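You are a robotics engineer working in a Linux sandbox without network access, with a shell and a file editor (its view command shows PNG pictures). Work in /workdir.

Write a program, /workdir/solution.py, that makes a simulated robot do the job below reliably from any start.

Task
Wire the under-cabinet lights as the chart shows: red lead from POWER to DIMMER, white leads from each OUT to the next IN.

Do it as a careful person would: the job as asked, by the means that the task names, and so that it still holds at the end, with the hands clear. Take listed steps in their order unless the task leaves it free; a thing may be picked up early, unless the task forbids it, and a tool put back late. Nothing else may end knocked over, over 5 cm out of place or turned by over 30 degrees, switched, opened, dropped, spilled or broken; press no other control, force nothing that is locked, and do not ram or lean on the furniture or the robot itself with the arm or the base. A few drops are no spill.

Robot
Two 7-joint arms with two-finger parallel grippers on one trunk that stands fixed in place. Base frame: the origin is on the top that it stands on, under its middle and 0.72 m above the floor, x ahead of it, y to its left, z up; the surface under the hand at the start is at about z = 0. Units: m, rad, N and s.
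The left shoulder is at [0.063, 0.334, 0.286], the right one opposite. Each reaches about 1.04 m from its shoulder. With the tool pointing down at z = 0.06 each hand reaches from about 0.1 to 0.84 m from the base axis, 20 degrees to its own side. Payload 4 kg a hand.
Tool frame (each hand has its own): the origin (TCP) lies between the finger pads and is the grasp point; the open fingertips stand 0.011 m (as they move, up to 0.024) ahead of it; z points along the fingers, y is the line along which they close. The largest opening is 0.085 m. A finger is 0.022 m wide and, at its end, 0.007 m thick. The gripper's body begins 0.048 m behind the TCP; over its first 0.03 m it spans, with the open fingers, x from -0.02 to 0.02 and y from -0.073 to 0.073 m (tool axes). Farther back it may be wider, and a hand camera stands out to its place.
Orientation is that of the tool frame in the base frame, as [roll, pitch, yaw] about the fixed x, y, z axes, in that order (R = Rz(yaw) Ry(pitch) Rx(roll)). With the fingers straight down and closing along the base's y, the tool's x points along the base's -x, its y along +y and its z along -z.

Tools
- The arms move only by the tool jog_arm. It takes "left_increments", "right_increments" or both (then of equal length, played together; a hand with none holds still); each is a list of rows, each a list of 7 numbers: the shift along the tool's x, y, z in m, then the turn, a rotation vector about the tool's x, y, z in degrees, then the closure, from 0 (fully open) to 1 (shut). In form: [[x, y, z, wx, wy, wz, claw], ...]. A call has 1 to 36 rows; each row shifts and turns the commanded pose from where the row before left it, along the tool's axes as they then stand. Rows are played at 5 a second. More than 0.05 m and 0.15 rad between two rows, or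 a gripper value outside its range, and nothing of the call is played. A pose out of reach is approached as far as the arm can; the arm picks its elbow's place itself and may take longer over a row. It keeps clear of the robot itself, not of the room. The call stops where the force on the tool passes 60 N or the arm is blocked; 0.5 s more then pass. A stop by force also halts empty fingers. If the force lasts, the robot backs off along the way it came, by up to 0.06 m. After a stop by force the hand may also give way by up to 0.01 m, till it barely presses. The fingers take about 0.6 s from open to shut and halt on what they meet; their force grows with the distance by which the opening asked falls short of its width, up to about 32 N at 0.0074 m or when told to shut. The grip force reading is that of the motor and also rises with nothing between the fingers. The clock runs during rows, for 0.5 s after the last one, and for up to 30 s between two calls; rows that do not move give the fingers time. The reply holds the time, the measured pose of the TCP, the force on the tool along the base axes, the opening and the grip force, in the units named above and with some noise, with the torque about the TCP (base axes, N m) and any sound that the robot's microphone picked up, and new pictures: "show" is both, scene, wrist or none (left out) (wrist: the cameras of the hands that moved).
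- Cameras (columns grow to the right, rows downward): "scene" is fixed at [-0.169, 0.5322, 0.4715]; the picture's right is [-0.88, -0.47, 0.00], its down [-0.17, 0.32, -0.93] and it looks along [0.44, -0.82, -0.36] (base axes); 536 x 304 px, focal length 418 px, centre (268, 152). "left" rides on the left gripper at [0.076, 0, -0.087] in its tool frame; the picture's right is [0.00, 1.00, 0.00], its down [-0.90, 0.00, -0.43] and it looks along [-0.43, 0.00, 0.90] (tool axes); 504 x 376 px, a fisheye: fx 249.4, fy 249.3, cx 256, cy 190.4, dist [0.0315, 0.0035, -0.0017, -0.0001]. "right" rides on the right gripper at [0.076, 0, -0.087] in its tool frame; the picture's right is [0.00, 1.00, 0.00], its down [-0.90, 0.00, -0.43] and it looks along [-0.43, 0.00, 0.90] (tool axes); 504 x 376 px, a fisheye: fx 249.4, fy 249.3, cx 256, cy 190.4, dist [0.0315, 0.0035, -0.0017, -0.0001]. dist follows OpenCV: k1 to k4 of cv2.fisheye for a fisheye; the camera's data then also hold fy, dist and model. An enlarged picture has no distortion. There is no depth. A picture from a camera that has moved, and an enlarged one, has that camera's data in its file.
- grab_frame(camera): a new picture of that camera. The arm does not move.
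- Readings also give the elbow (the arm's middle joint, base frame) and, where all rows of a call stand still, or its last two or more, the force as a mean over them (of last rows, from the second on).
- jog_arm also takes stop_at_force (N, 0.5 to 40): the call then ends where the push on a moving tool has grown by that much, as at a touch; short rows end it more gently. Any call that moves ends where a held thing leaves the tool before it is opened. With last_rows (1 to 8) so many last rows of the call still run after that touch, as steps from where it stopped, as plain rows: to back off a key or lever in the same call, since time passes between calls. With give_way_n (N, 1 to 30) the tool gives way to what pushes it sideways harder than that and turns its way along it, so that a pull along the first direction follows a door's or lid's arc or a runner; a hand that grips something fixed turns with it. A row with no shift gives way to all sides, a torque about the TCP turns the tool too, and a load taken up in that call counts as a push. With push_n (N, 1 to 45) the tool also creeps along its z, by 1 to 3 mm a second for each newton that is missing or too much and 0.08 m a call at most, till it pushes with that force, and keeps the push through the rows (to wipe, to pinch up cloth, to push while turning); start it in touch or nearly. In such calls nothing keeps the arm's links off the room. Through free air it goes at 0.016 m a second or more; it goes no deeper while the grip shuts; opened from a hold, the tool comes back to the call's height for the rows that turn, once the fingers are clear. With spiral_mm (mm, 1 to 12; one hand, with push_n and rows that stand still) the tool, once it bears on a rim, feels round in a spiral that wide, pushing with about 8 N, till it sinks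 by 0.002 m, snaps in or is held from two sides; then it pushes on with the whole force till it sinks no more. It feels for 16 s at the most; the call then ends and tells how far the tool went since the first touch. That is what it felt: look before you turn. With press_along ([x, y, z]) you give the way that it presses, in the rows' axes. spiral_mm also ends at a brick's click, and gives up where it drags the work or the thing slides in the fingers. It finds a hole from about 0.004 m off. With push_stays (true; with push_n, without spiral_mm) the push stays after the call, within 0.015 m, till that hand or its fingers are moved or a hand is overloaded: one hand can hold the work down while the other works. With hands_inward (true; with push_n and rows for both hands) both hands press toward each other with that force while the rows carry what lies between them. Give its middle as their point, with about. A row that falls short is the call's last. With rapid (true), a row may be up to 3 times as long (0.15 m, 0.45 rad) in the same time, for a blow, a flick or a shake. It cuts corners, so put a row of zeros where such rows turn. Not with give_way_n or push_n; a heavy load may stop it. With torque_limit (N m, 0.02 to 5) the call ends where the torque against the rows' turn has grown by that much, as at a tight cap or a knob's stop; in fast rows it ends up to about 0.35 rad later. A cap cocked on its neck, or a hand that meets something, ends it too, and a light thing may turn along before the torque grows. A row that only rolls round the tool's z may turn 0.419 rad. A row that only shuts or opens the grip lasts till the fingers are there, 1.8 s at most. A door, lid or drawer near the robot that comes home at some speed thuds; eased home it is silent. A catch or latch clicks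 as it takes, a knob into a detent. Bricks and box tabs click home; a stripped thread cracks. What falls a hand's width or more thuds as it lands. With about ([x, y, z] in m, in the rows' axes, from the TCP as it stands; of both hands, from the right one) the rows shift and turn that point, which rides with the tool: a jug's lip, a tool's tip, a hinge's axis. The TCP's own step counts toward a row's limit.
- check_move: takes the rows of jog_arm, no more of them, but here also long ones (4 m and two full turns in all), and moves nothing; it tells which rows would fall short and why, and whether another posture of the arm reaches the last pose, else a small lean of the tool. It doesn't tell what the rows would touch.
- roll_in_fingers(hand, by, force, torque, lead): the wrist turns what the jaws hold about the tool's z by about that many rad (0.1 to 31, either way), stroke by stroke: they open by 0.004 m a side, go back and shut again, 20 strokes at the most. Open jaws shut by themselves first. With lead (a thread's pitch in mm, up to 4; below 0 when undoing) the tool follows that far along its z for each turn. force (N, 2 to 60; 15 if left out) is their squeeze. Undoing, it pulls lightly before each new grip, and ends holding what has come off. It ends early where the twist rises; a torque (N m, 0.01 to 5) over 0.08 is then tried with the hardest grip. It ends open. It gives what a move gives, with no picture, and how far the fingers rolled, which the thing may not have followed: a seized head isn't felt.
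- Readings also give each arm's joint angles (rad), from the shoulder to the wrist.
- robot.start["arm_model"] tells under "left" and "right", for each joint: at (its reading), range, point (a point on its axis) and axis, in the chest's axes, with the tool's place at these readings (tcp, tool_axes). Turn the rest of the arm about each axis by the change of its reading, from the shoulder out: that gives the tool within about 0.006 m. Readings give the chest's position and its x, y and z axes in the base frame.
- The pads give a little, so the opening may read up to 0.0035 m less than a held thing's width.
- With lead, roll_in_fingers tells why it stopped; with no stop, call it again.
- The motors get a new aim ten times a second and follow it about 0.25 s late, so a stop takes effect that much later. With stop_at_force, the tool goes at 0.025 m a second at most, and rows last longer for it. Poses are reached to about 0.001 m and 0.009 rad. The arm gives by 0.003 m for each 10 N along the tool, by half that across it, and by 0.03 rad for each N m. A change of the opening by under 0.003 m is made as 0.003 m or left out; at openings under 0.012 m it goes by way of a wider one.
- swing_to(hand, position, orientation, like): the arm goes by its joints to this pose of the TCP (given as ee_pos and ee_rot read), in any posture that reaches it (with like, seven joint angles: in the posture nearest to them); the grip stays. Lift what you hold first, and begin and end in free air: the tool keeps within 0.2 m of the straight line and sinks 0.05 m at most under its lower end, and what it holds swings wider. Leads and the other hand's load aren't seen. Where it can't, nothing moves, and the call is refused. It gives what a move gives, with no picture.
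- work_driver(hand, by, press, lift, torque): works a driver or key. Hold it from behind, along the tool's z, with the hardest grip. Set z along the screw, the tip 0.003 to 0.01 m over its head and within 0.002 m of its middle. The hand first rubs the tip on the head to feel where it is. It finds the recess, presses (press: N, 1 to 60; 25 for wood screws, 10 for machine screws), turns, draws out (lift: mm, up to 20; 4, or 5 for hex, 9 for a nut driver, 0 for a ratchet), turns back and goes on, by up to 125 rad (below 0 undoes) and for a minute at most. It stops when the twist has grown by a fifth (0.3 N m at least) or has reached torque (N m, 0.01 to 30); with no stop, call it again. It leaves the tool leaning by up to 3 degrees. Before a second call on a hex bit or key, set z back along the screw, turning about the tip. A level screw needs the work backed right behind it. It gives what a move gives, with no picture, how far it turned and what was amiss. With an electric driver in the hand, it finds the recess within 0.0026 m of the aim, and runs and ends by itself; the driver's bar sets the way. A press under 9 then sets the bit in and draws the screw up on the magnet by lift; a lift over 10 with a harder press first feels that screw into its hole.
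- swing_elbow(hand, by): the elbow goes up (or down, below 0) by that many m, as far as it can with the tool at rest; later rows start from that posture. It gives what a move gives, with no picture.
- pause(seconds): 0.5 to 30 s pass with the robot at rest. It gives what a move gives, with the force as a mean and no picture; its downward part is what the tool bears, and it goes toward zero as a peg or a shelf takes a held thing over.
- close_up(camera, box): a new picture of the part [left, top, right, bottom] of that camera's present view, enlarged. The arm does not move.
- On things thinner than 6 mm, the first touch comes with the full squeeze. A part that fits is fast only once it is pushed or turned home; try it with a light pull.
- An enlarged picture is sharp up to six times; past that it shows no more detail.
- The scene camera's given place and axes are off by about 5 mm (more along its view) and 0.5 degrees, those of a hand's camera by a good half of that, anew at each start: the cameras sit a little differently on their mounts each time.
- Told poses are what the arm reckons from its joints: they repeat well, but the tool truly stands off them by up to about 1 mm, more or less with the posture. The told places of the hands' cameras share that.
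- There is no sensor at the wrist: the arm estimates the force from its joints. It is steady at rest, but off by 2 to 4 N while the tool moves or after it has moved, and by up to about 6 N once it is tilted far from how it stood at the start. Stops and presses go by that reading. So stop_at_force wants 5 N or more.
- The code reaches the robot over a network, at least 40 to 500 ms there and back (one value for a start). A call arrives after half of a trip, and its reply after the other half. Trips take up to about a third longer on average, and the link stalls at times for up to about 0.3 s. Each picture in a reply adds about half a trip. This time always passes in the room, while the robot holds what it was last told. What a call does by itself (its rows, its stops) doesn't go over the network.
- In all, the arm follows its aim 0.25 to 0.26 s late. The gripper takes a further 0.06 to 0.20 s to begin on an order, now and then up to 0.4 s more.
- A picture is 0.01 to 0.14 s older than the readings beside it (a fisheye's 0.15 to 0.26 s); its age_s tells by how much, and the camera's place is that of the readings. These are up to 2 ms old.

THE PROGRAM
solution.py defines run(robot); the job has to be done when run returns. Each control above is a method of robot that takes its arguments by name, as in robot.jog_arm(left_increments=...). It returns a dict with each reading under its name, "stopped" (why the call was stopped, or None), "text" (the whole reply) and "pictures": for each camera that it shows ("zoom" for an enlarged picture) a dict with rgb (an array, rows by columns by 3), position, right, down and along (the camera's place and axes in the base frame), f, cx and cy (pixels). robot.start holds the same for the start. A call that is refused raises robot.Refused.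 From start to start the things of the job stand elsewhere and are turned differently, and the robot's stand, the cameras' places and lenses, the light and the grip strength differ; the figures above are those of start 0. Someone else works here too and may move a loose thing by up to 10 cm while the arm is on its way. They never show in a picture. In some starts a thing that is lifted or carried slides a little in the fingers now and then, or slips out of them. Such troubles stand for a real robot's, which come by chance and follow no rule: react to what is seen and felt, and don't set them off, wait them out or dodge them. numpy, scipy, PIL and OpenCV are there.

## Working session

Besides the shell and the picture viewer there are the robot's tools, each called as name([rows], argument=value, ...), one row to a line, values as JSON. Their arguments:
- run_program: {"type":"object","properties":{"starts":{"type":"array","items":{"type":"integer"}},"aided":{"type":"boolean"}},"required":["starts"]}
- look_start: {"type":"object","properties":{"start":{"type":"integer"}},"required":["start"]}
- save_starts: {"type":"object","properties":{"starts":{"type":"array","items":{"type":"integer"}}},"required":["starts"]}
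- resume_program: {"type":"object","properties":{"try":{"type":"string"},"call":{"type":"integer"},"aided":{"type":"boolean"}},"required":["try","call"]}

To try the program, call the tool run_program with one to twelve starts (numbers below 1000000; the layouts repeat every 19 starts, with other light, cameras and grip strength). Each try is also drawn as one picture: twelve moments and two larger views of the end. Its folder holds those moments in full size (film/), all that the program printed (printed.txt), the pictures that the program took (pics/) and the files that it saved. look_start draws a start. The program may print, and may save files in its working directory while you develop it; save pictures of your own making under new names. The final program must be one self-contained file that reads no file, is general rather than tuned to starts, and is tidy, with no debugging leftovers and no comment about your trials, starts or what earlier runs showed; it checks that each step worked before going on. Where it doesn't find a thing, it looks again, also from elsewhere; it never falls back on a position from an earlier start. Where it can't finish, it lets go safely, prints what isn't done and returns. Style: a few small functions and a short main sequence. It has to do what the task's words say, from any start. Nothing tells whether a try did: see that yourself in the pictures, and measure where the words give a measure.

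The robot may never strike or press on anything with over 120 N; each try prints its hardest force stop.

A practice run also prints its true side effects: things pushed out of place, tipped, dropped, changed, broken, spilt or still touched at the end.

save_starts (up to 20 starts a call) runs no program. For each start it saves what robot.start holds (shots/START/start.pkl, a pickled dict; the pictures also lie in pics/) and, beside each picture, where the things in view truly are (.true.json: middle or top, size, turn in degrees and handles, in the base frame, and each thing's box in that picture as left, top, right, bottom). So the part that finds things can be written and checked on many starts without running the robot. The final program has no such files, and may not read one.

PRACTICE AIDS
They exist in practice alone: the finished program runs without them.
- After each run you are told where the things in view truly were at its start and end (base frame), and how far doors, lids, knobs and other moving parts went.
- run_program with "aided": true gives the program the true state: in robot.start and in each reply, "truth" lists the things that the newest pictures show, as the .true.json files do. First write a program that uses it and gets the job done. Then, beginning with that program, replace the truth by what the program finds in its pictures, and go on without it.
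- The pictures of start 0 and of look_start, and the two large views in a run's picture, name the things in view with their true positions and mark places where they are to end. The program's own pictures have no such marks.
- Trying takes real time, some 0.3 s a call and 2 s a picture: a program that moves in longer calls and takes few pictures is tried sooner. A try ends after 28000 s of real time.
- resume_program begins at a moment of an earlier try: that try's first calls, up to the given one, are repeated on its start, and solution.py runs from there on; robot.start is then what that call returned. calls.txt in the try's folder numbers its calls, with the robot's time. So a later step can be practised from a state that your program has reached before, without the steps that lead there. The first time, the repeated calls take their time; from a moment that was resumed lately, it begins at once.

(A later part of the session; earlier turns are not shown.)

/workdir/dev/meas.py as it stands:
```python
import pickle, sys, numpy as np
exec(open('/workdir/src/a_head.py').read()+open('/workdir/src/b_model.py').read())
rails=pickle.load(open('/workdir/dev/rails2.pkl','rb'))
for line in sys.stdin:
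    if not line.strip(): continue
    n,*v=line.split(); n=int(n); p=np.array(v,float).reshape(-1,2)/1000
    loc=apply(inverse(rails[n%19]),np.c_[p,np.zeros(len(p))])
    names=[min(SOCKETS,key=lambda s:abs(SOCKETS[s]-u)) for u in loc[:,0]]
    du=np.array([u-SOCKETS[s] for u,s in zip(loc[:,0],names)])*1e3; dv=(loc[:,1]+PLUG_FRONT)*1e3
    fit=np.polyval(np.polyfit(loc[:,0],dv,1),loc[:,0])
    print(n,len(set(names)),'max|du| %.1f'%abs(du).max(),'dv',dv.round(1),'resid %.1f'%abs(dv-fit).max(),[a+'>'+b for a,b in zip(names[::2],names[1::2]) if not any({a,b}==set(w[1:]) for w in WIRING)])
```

```bash
cd /workdir; cp solution.py dev/solution_v10_final.py; python dev/meas.py <<E
271 811 116 725 115 320 113 401 113 536 114 456 114 590 114 671 115
273 98 28 155 -37 332 -241 278 -180 420 -343 367 -282 190 -78 243 -139
274 652 209 568 192 515 181 436 166 383 155 303 140 171 113 250 129
275 181 -57 125 9 269 -159 216 -98 444 -364 392 -303 304 -200 357 -262
276 750 124 665 117 476 100 396 94 342 89 261 82 611 112 530 105
277 136 -48 141 -129 159 -399 154 -318 145 -182 150 -263 133 6
278 382 -116 296 -112 651 -128 570 -125 786 -134 705 -131 436 -119 517 -122
279 127 72 142 -13 151 -66 165 -146 174 -199 188 -280 197 -332 211 -412
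280 324 -91 410 -99 598 -116 679 -123 732 -128 813 -135 464 -104 544 -111
281 216 -83 301 -100 566 -153 486 -137 618 -163 698 -179 354 -110 433 -126
282 808 126 722 124 533 120 452 118 317 115 399 116 587 121 668 123
E
ls runs/063_start277/pics/*.png | tail -28 | xargs -n1 basename | tr '\n' ' '
python - <<'E'
import glob
from PIL import Image, ImageDraw
fs=sorted(glob.glob('/workdir/runs/063_start277/pics/*.png'))[-28:]
o=Image.new('RGB',(7*220,4*170))
for k,f in enumerate(fs):
    i=Image.open(f).convert('RGB'); i.thumbnail((220,170)); ImageDraw.Draw(i).text((3,3),f.split('/')[-1],fill='yellow'); o.paste(i,(220*(k%7),170*(k//7)))
o.save('/workdir/dev/last277.png')
E
```

```text
271 8 max|du| 1.0 dv [ 0.5  0.7 -1.2 -0.4 -0.2 -0.9  0.4  0.1] resid 0.4 []
273 8 max|du| 0.3 dv [-0.5 -0.1 -0.2 -1.  -0.6 -0.7 -0.5 -0.5] resid 0.4 []
274 8 max|du| 1.2 dv [-0.4 -0.1  0.4 -0.3  0.1 -0.7  0.  -0.3] resid 0.6 []
275 8 max|du| 0.9 dv [-0.1  0.5 -0.  -0.4 -1.2 -0.8 -0.3 -0.6] resid 0.3 []
276 8 max|du| 0.9 dv [-0.3 -0.6 -0.  -1.  -0.7 -0.7 -0.3 -0.4] resid 0.5 []
277 7 max|du| 3.0 dv [3.  2.8 3.6 3.7 3.4 3.3 3.4] resid 0.4 []
278 8 max|du| 1.2 dv [-0.  -0.1  0.7 -0.1  1.1  0.2 -0.5  0.4] resid 0.4 []
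279 8 max|du| 2.0 dv [-1.  -0.5 -0.5 -0.1 -0.2  0.1  0.2  0.6] resid 0.2 []
280 8 max|du| 1.4 dv [ 0.7  0.1 -0.6 -0.6 -1.  -1.  -0.2 -0.3] resid 0.2 []
281 8 max|du| 1.6 dv [-1.2 -1.  -0.6 -0.7 -0.1  0.1 -0.4 -0.4] resid 0.4 []
282 8 max|du| 1.9 dv [ 1.4  1.  -0.2 -0.4 -1.1  0.2  0.3  0.6] resid 0.6 []
564_right.png 565_zoom.png 566_zoom.png 569_right.png 573_right.png 577_right.png 581_right.png 586_right.png 587_zoom.png 588_zoom.png 591_right.png 595_right.png 598_right.png 602_right.png 606_right.png 607_zoom.png 608_zoom.png 611_right.png 616_right.png 621_right.png 625_right.png 628_right.png 629_zoom.png 630_zoom.png 633_right.png 637_right.png 640_right.png 644_right.png 
```

View /workdir/runs/063_start277/film.png

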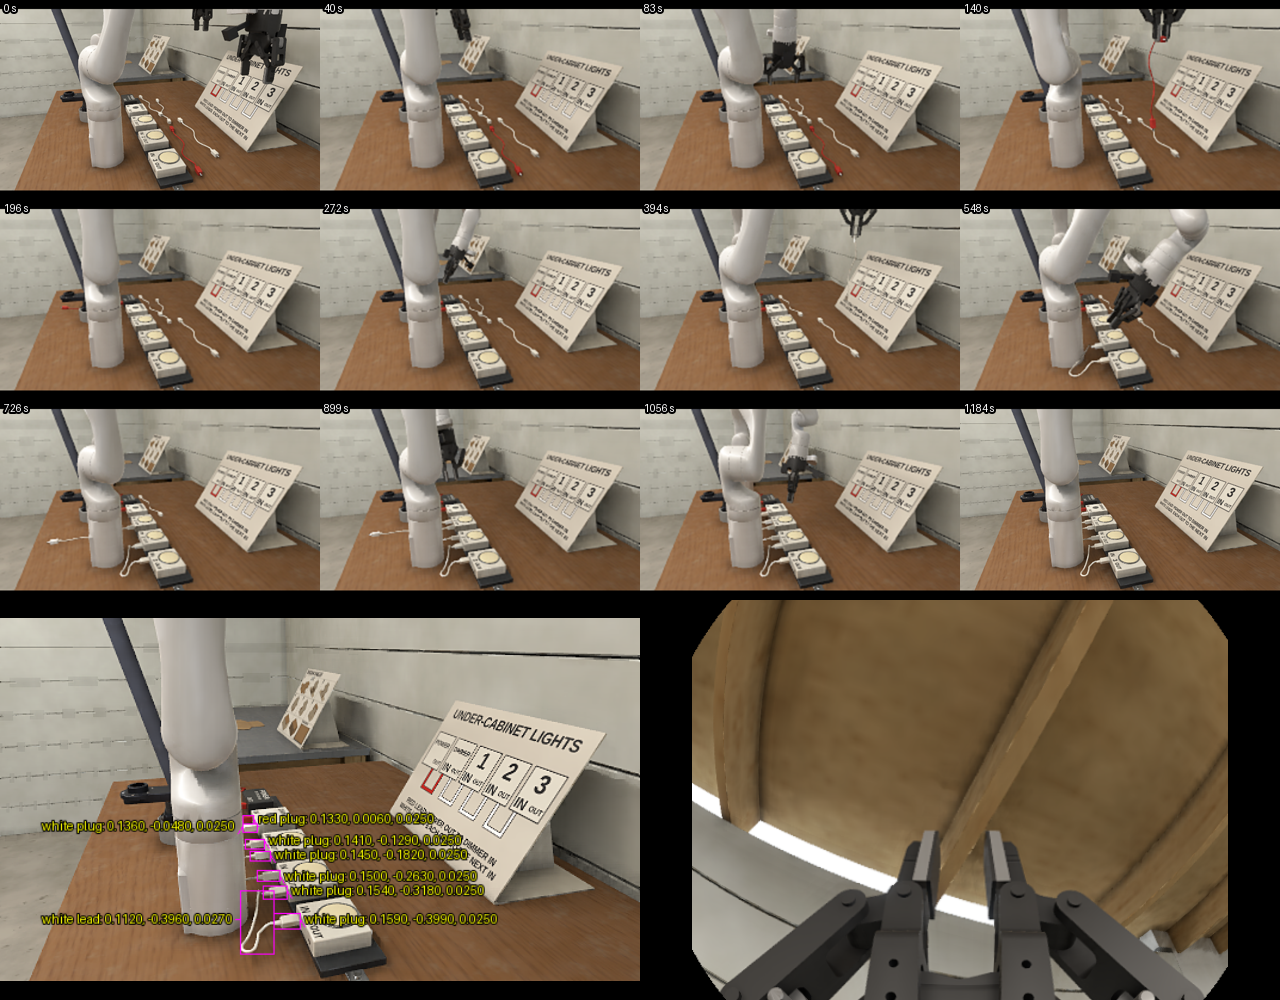

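View /workdir/dev/last277.png

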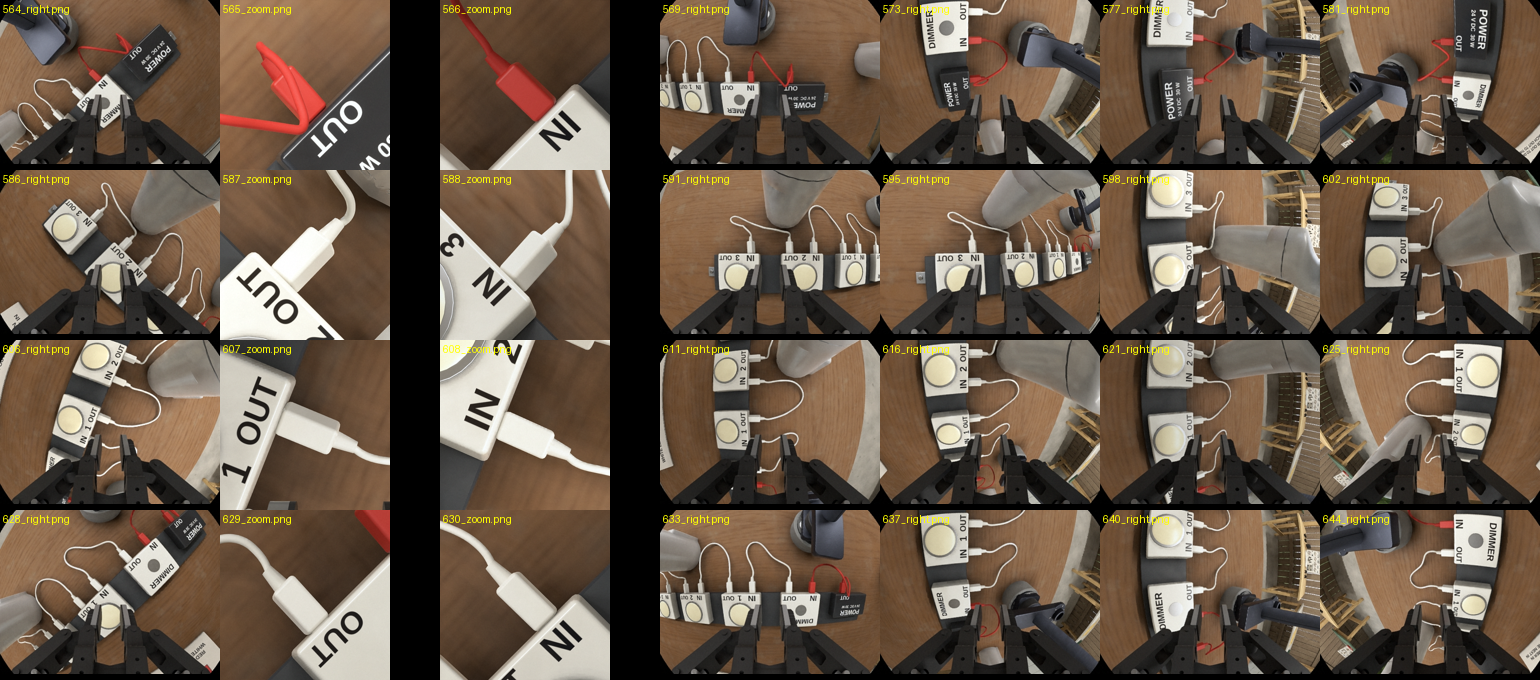

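run_program(starts=[283,284,285,286,287,288,289])

```text
start 283: the program ran to its end; ended at 893 s after 476 calls; force stops 0; side effects: none; picture: runs/064_start283/film.png
truly, at the start (base frame, m): red lead middle [0.277, -0.161, 0.003]; red plug middle [0.307, -0.033, 0.007], turned -44.0 degrees; red plug middle [0.248, -0.289, 0.007], turned -28.0 degrees; white lead middle [0.379, 0.246, 0.003]; white plug middle [0.426, 0.369, 0.007], turned -43.0 degrees; white plug middle [0.331, 0.123, 0.007], turned -60.0 degrees; white lead middle [0.424, 0.236, 0.003]; white plug middle [0.464, 0.361, 0.007], turned -40.0 degrees; white plug middle [0.384, 0.11, 0.007], turned -57.0 degrees; white lead middle [0.337, -0.123, 0.003]; white plug middle [0.377, 0.003, 0.007], turned -39.0 degrees; white plug middle [0.298, -0.249, 0.007], turned -56.0 degrees; wiring chart middle [0.541, -0.028, 0.133], turned -103.0 degrees
truly, at the end (base frame, m): red lead middle [0.172, 0.256, 0.013]; red plug middle [0.242, 0.303, 0.026], turned 161.0 degrees; red plug middle [0.222, 0.22, 0.025], turned -104.0 degrees; white lead middle [0.064, -0.125, 0.012]; white plug middle [0.144, -0.095, 0.025], turned 20.0 degrees; white plug middle [0.124, -0.174, 0.025], turned 18.0 degrees; white lead middle [0.117, -0.007, 0.028]; white plug middle [0.157, -0.042, 0.025], turned 159.0 degrees; white plug middle [0.176, 0.036, 0.025], turned 114.0 degrees; white lead middle [0.15, 0.138, 0.016]; white plug middle [0.189, 0.089, 0.025], turned -7.0 degrees; white plug middle [0.209, 0.167, 0.025], turned -45.0 degrees

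start 284: the program ran to its end; ended at 1041 s after 542 calls; force stops 0; side effects: none; picture: runs/064_start284/film.png
truly, at the start (base frame, m): red lead middle [0.319, -0.393, 0.003]; red plug middle [0.293, -0.264, 0.007], turned -19.0 degrees; red plug middle [0.346, -0.522, 0.007], turned -3.0 degrees; white lead middle [0.296, -0.062, 0.003]; white plug middle [0.293, 0.07, 0.007], turned -20.0 degrees; white plug middle [0.3, -0.193, 0.007], turned -37.0 degrees; white lead middle [0.368, 0.003, 0.003]; white plug middle [0.404, 0.129, 0.007], turned -37.0 degrees; white plug middle [0.333, -0.125, 0.007], turned -54.0 degrees; white lead middle [0.364, -0.337, 0.003]; white plug middle [0.339, -0.208, 0.007], turned -11.0 degrees; white plug middle [0.389, -0.467, 0.007], turned -28.0 degrees; wiring chart middle [0.501, -0.217, 0.133], turned -84.0 degrees
truly, at the end (base frame, m): red lead middle [0.1, 0.016, 0.048]; red plug middle [0.124, 0.056, 0.025], turned 173.0 degrees; red plug middle [0.134, -0.028, 0.025], turned 143.0 degrees; white lead middle [0.076, -0.14, 0.013]; white plug middle [0.14, -0.082, 0.025], turned 97.0 degrees; white plug middle [0.149, -0.162, 0.024], turned -178.0 degrees; white lead middle [0.153, -0.25, 0.053]; white plug middle [0.155, -0.215, 0.026], turned -92.0 degrees; white plug middle [0.165, -0.296, 0.025], turned 95.0 degrees; white lead middle [0.106, -0.404, 0.012]; white plug middle [0.171, -0.35, 0.025], turned 94.0 degrees; white plug middle [0.18, -0.43, 0.025], turned -84.0 degrees

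start 285: the program ran to its end; ended at 1072 s after 536 calls; force stops 0; side effects: none; picture: runs/064_start285/film.png
truly, at the start (base frame, m): red lead middle [0.319, -0.402, 0.003]; red plug middle [0.299, -0.272, 0.007], turned -22.0 degrees; red plug middle [0.339, -0.532, 0.007], turned -6.0 degrees; white lead middle [0.238, 0.029, 0.003]; white plug middle [0.212, 0.158, 0.007], turned -10.0 degrees; white plug middle [0.264, -0.101, 0.007], turned -27.0 degrees; white lead middle [0.336, -0.031, 0.003]; white plug middle [0.343, 0.1, 0.007], turned -25.0 degrees; white plug middle [0.329, -0.163, 0.007], turned -42.0 degrees; white lead middle [0.372, -0.357, 0.003]; white plug middle [0.343, -0.228, 0.007], turned -9.0 degrees; white plug middle [0.401, -0.485, 0.007], turned -26.0 degrees; wiring chart middle [0.509, -0.156, 0.133], turned -95.0 degrees
truly, at the end (base frame, m): red lead middle [0.07, -0.034, 0.016]; red plug middle [0.109, -0.043, 0.025], turned -85.0 degrees; red plug middle [0.099, 0.043, 0.025], turned 97.0 degrees; white lead middle [0.128, -0.27, 0.065]; white plug middle [0.144, -0.31, 0.025], turned -83.0 degrees; white plug middle [0.134, -0.23, 0.025], turned -8.0 degrees; white lead middle [0.087, -0.419, 0.012]; white plug middle [0.151, -0.363, 0.025], turned 97.0 degrees; white plug middle [0.162, -0.444, 0.025], turned -83.0 degrees; white lead middle [0.051, -0.151, 0.012]; white plug middle [0.117, -0.096, 0.025], turned -82.0 degrees; white plug middle [0.127, -0.176, 0.024], turned -173.0 degrees

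start 286: the program ran to its end; ended at 993 s after 528 calls; force stops 0; side effects: none; picture: runs/064_start286/film.png
truly, at the start (base frame, m): red lead middle [0.292, -0.383, 0.003]; red plug middle [0.286, -0.251, 0.007], turned -29.0 degrees; red plug middle [0.297, -0.514, 0.007], turned -13.0 degrees; white lead middle [0.292, -0.034, 0.003]; white plug middle [0.295, 0.098, 0.007], turned -23.0 degrees; white plug middle [0.289, -0.166, 0.007], turned -40.0 degrees; white lead middle [0.393, -0.109, 0.003]; white plug middle [0.392, 0.023, 0.007], turned -21.0 degrees; white plug middle [0.395, -0.24, 0.007], turned -38.0 degrees; white lead middle [0.344, -0.326, 0.003]; white plug middle [0.34, -0.195, 0.007], turned -20.0 degrees; white plug middle [0.349, -0.458, 0.007], turned -37.0 degrees; wiring chart middle [0.553, -0.201, 0.133], turned -80.0 degrees
truly, at the end (base frame, m): red lead middle [0.11, -0.026, 0.031]; red plug middle [0.149, 0.03, 0.025], turned 13.0 degrees; white lead middle [0.082, -0.161, 0.012]; white plug middle [0.153, -0.191, 0.025], turned 110.0 degrees; white lead middle [0.138, -0.286, 0.063]; white plug middle [0.155, -0.326, 0.025], turned -89.0 degrees; white plug middle [0.154, -0.245, 0.025], turned 91.0 degrees; white lead middle [0.087, -0.429, 0.012]; white plug middle [0.156, -0.38, 0.025], turned 92.0 degrees; white plug middle [0.158, -0.461, 0.025], turned -89.0 degrees

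start 287: the program ran to its end; ended at 983 s after 539 calls; force stops 0; side effects: none; picture: runs/064_start287/film.png
truly, at the start (base frame, m): red lead middle [0.3, -0.405, 0.003]; red plug middle [0.299, -0.273, 0.007], turned -30.0 degrees; red plug middle [0.302, -0.536, 0.007], turned -14.0 degrees; white lead middle [0.264, -0.07, 0.003]; white plug middle [0.264, 0.062, 0.007], turned -22.0 degrees; white plug middle [0.264, -0.202, 0.007], turned -39.0 degrees; white lead middle [0.325, -0.038, 0.003]; white plug middle [0.33, 0.094, 0.007], turned -24.0 degrees; white plug middle [0.32, -0.17, 0.007], turned -41.0 degrees; white lead middle [0.347, -0.442, 0.003]; white plug middle [0.351, -0.31, 0.007], turned -23.0 degrees; white plug middle [0.344, -0.573, 0.007], turned -40.0 degrees; wiring chart middle [0.508, -0.227, 0.133], turned -83.0 degrees
truly, at the end (base frame, m): red lead middle [0.108, -0.049, 0.046]; white lead middle [0.064, -0.197, 0.013]; white plug middle [0.136, -0.22, 0.025], turned 93.0 degrees; white lead middle [0.113, -0.347, 0.029]; white plug middle [0.146, -0.355, 0.025], turned 92.0 degrees; white plug middle [0.141, -0.274, 0.025], turned 138.0 degrees; white lead middle [0.084, -0.459, 0.011]; white plug middle [0.151, -0.409, 0.025], turned 92.0 degrees; white plug middle [0.158, -0.489, 0.024], turned -100.0 degrees

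start 288: the program ran to its end; ended at 923 s after 514 calls; force stops 0; side effects: none; picture: runs/064_start288/film.png
truly, at the start (base frame, m): red lead middle [0.353, -0.326, 0.003]; red plug middle [0.336, -0.196, 0.007], turned -23.0 degrees; red plug middle [0.37, -0.457, 0.007], turned -7.0 degrees; white lead middle [0.29, 0.039, 0.003]; white plug middle [0.262, 0.167, 0.007], turned -9.0 degrees; white plug middle [0.319, -0.09, 0.007], turned -26.0 degrees; white lead middle [0.286, 0.152, 0.003]; white plug middle [0.226, 0.269, 0.007], turned 5.0 degrees; white plug middle [0.347, 0.035, 0.007], turned -11.0 degrees; white lead middle [0.401, -0.209, 0.003]; white plug middle [0.366, -0.082, 0.007], turned -6.0 degrees; white plug middle [0.436, -0.336, 0.007], turned -23.0 degrees; wiring chart middle [0.52, -0.03, 0.133], turned -73.0 degrees
truly, at the end (base frame, m): red lead middle [0.101, 0.039, 0.05]; red plug middle [0.13, 0.095, 0.025], turned 82.0 degrees; red plug middle [0.146, 0.011, 0.026], turned 10.0 degrees; white lead middle [0.183, -0.337, 0.025]; white plug middle [0.225, -0.386, 0.025], turned -80.0 degrees; white plug middle [0.209, -0.307, 0.025], turned 102.0 degrees; white lead middle [0.121, -0.221, 0.022]; white plug middle [0.198, -0.254, 0.026], turned -170.0 degrees; white plug middle [0.183, -0.174, 0.025], turned 155.0 degrees; white lead middle [0.097, -0.104, 0.013]; white plug middle [0.156, -0.042, 0.024], turned 6.0 degrees; white plug middle [0.172, -0.121, 0.025], turned 48.0 degrees

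start 289: the program ran to its end; ended at 903 s after 495 calls; force stops 0; side effects: none; picture: runs/064_start289/film.png
truly, at the start (base frame, m): red lead middle [0.422, -0.135, 0.003]; red plug middle [0.341, -0.031, 0.007], turned 7.0 degrees; red plug middle [0.503, -0.238, 0.007], turned 23.0 degrees; white lead middle [0.223, 0.147, 0.003]; white plug middle [0.144, 0.251, 0.007], turned 16.0 degrees; white plug middle [0.304, 0.042, 0.007], turned -1.0 degrees; white lead middle [0.282, 0.146, 0.003]; white plug middle [0.209, 0.255, 0.007], turned 12.0 degrees; white plug middle [0.356, 0.037, 0.007], turned -5.0 degrees; white lead middle [0.495, -0.09, 0.003]; white plug middle [0.415, 0.014, 0.007], turned 16.0 degrees; white plug middle [0.576, -0.194, 0.007], turned -1.0 degrees; wiring chart middle [0.493, 0.14, 0.133], turned -49.0 degrees
truly, at the end (base frame, m): red lead middle [0.076, 0.062, 0.043]; red plug middle [0.059, 0.096, 0.026], turned -180.0 degrees; red plug middle [0.112, 0.029, 0.025], turned -46.0 degrees; white lead middle [0.123, -0.097, 0.013]; white plug middle [0.196, -0.078, 0.025], turned 13.0 degrees; white plug middle [0.146, -0.014, 0.025], turned -147.0 degrees; white lead middle [0.207, -0.204, 0.014]; white plug middle [0.28, -0.184, 0.025], turned -140.0 degrees; white plug middle [0.229, -0.12, 0.024], turned -136.0 degrees; white lead middle [0.287, -0.308, 0.012]; white plug middle [0.313, -0.226, 0.025], turned 18.0 degrees; white plug middle [0.363, -0.29, 0.025], turned -156.0 degrees
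```

```bash
cd /workdir; python dev/meas.py <<E
283 242 303 222 220 144 -95 124 -174 157 -42 176 36 189 89 209 167
284 124 56 134 -28 140 -82 149 -162 155 -215 165 -296 171 -350 180 -430
285 109 -43 99 43 144 -310 134 -230 151 -363 162 -444 117 -96 127 -176
286 155 -326 154 -245 156 -380 158 -461 153 -191
287 146 -355 141 -274 151 -409 158 -489 136 -220
288 130 95 146 11 225 -386 209 -307 198 -254 183 -174 156 -42 172 -121
289 59 96 112 29 196 -78 146 -14 280 -184 229 -120 313 -226 363 -290
E
python - <<'E'
import glob
from PIL import Image, ImageDraw
S=140
o=Image.new('RGB',(8*S,10*S))
for r,s in enumerate(range(280,290)):
    d=glob.glob(f'/workdir/runs/06[34]_start{s}')[0]
    for k,f in enumerate(sorted(glob.glob(d+'/pics/*zoom.png'))[-8:]):
        i=Image.open(f).convert('RGB').resize((S-2,S-2)); ImageDraw.Draw(i).text((3,3),str(s),fill='cyan'); o.paste(i,(S*k,S*r))
o.save('/workdir/dev/seats_last10.png')
E
cmp solution.py dev/solution_v10_final.py && cmp solution.py runs/064_start289/solution.py && echo same; grep -c "pickle\|open(\|truth" solution.py; cat runs/06[34]_start*/printed.txt | sort | uniq -c; head -5 runs/064_start289/calls.txt | cut -c1-200; grep -il "thud\|left the tool\|leaves" runs/06[34]_start*/calls.txt; ls
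```

```text
283 8 max|du| 1.5 dv [-0.7 -0.1  0.2 -0.1  0.1 -0.3 -0.5  0.1] resid 0.4 []
284 8 max|du| 1.6 dv [-0.5 -0.2 -0.5 -0.7 -0.9 -0.3 -0.5 -0.8] resid 0.3 []
285 8 max|du| 1.1 dv [-0.7  0.4 -0.3  0.  -0.2  0.3  0.4  0. ] resid 0.7 []
286 5 max|du| 0.3 dv [-1.7 -0.9 -1.9 -1.8 -0.6] resid 0.3 []
287 5 max|du| 1.4 dv [-2.3 -0.5 -1.8 -1.5 -1. ] resid 0.8 []
288 8 max|du| 0.9 dv [-0.5 -0.9  0.4 -0.1 -0.8 -0.1 -1.3 -0.8] resid 0.5 []
289 8 max|du| 1.1 dv [-0.9 -0.6 -0.6 -0.4  0.1 -0.5  0.1 -0.1] resid 0.2 []
same
0
      1 not done: the white lead from 1 OUT to 2 IN
      1 not done: the white lead from 2 OUT to 3 IN
      2 setback: no plug is to be seen that a hand can take to its socket
      1 setback: swing_to was refused: it found no way there; nothing moved
1 1.6 s jog_arm
2 2.6 s jog_arm
3 3.7 s pause
4 3.8 s grab_frame
5 5.0 s pause
dev
pics
runs
shots
solution.py
src
start0
```

View /workdir/dev/seats_last10.png

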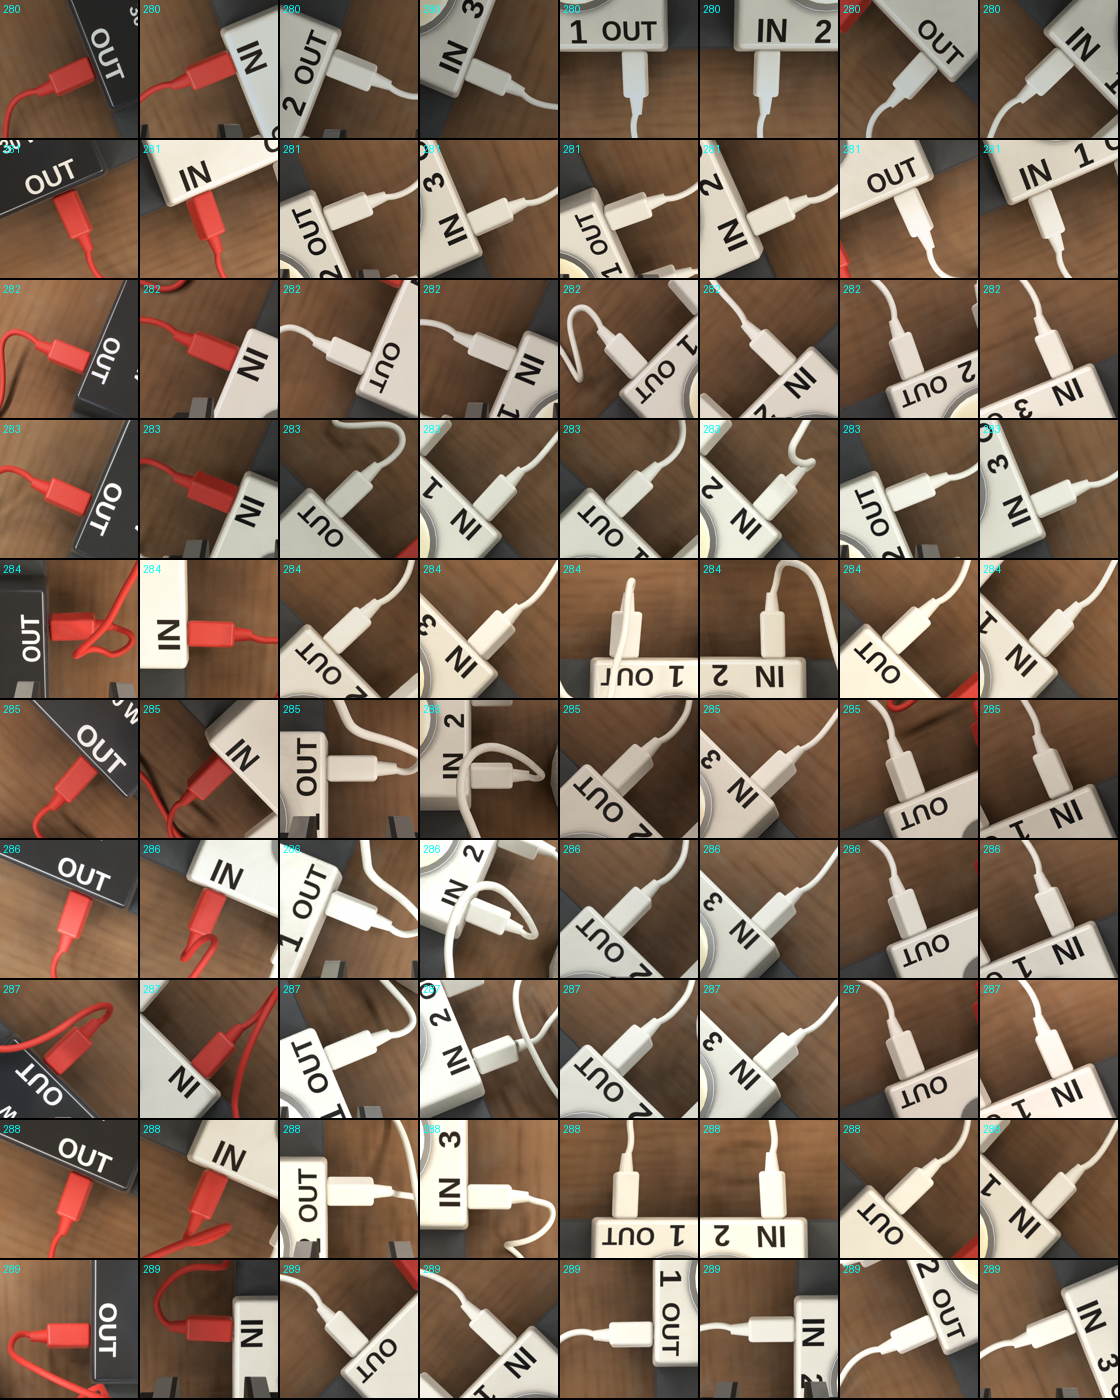

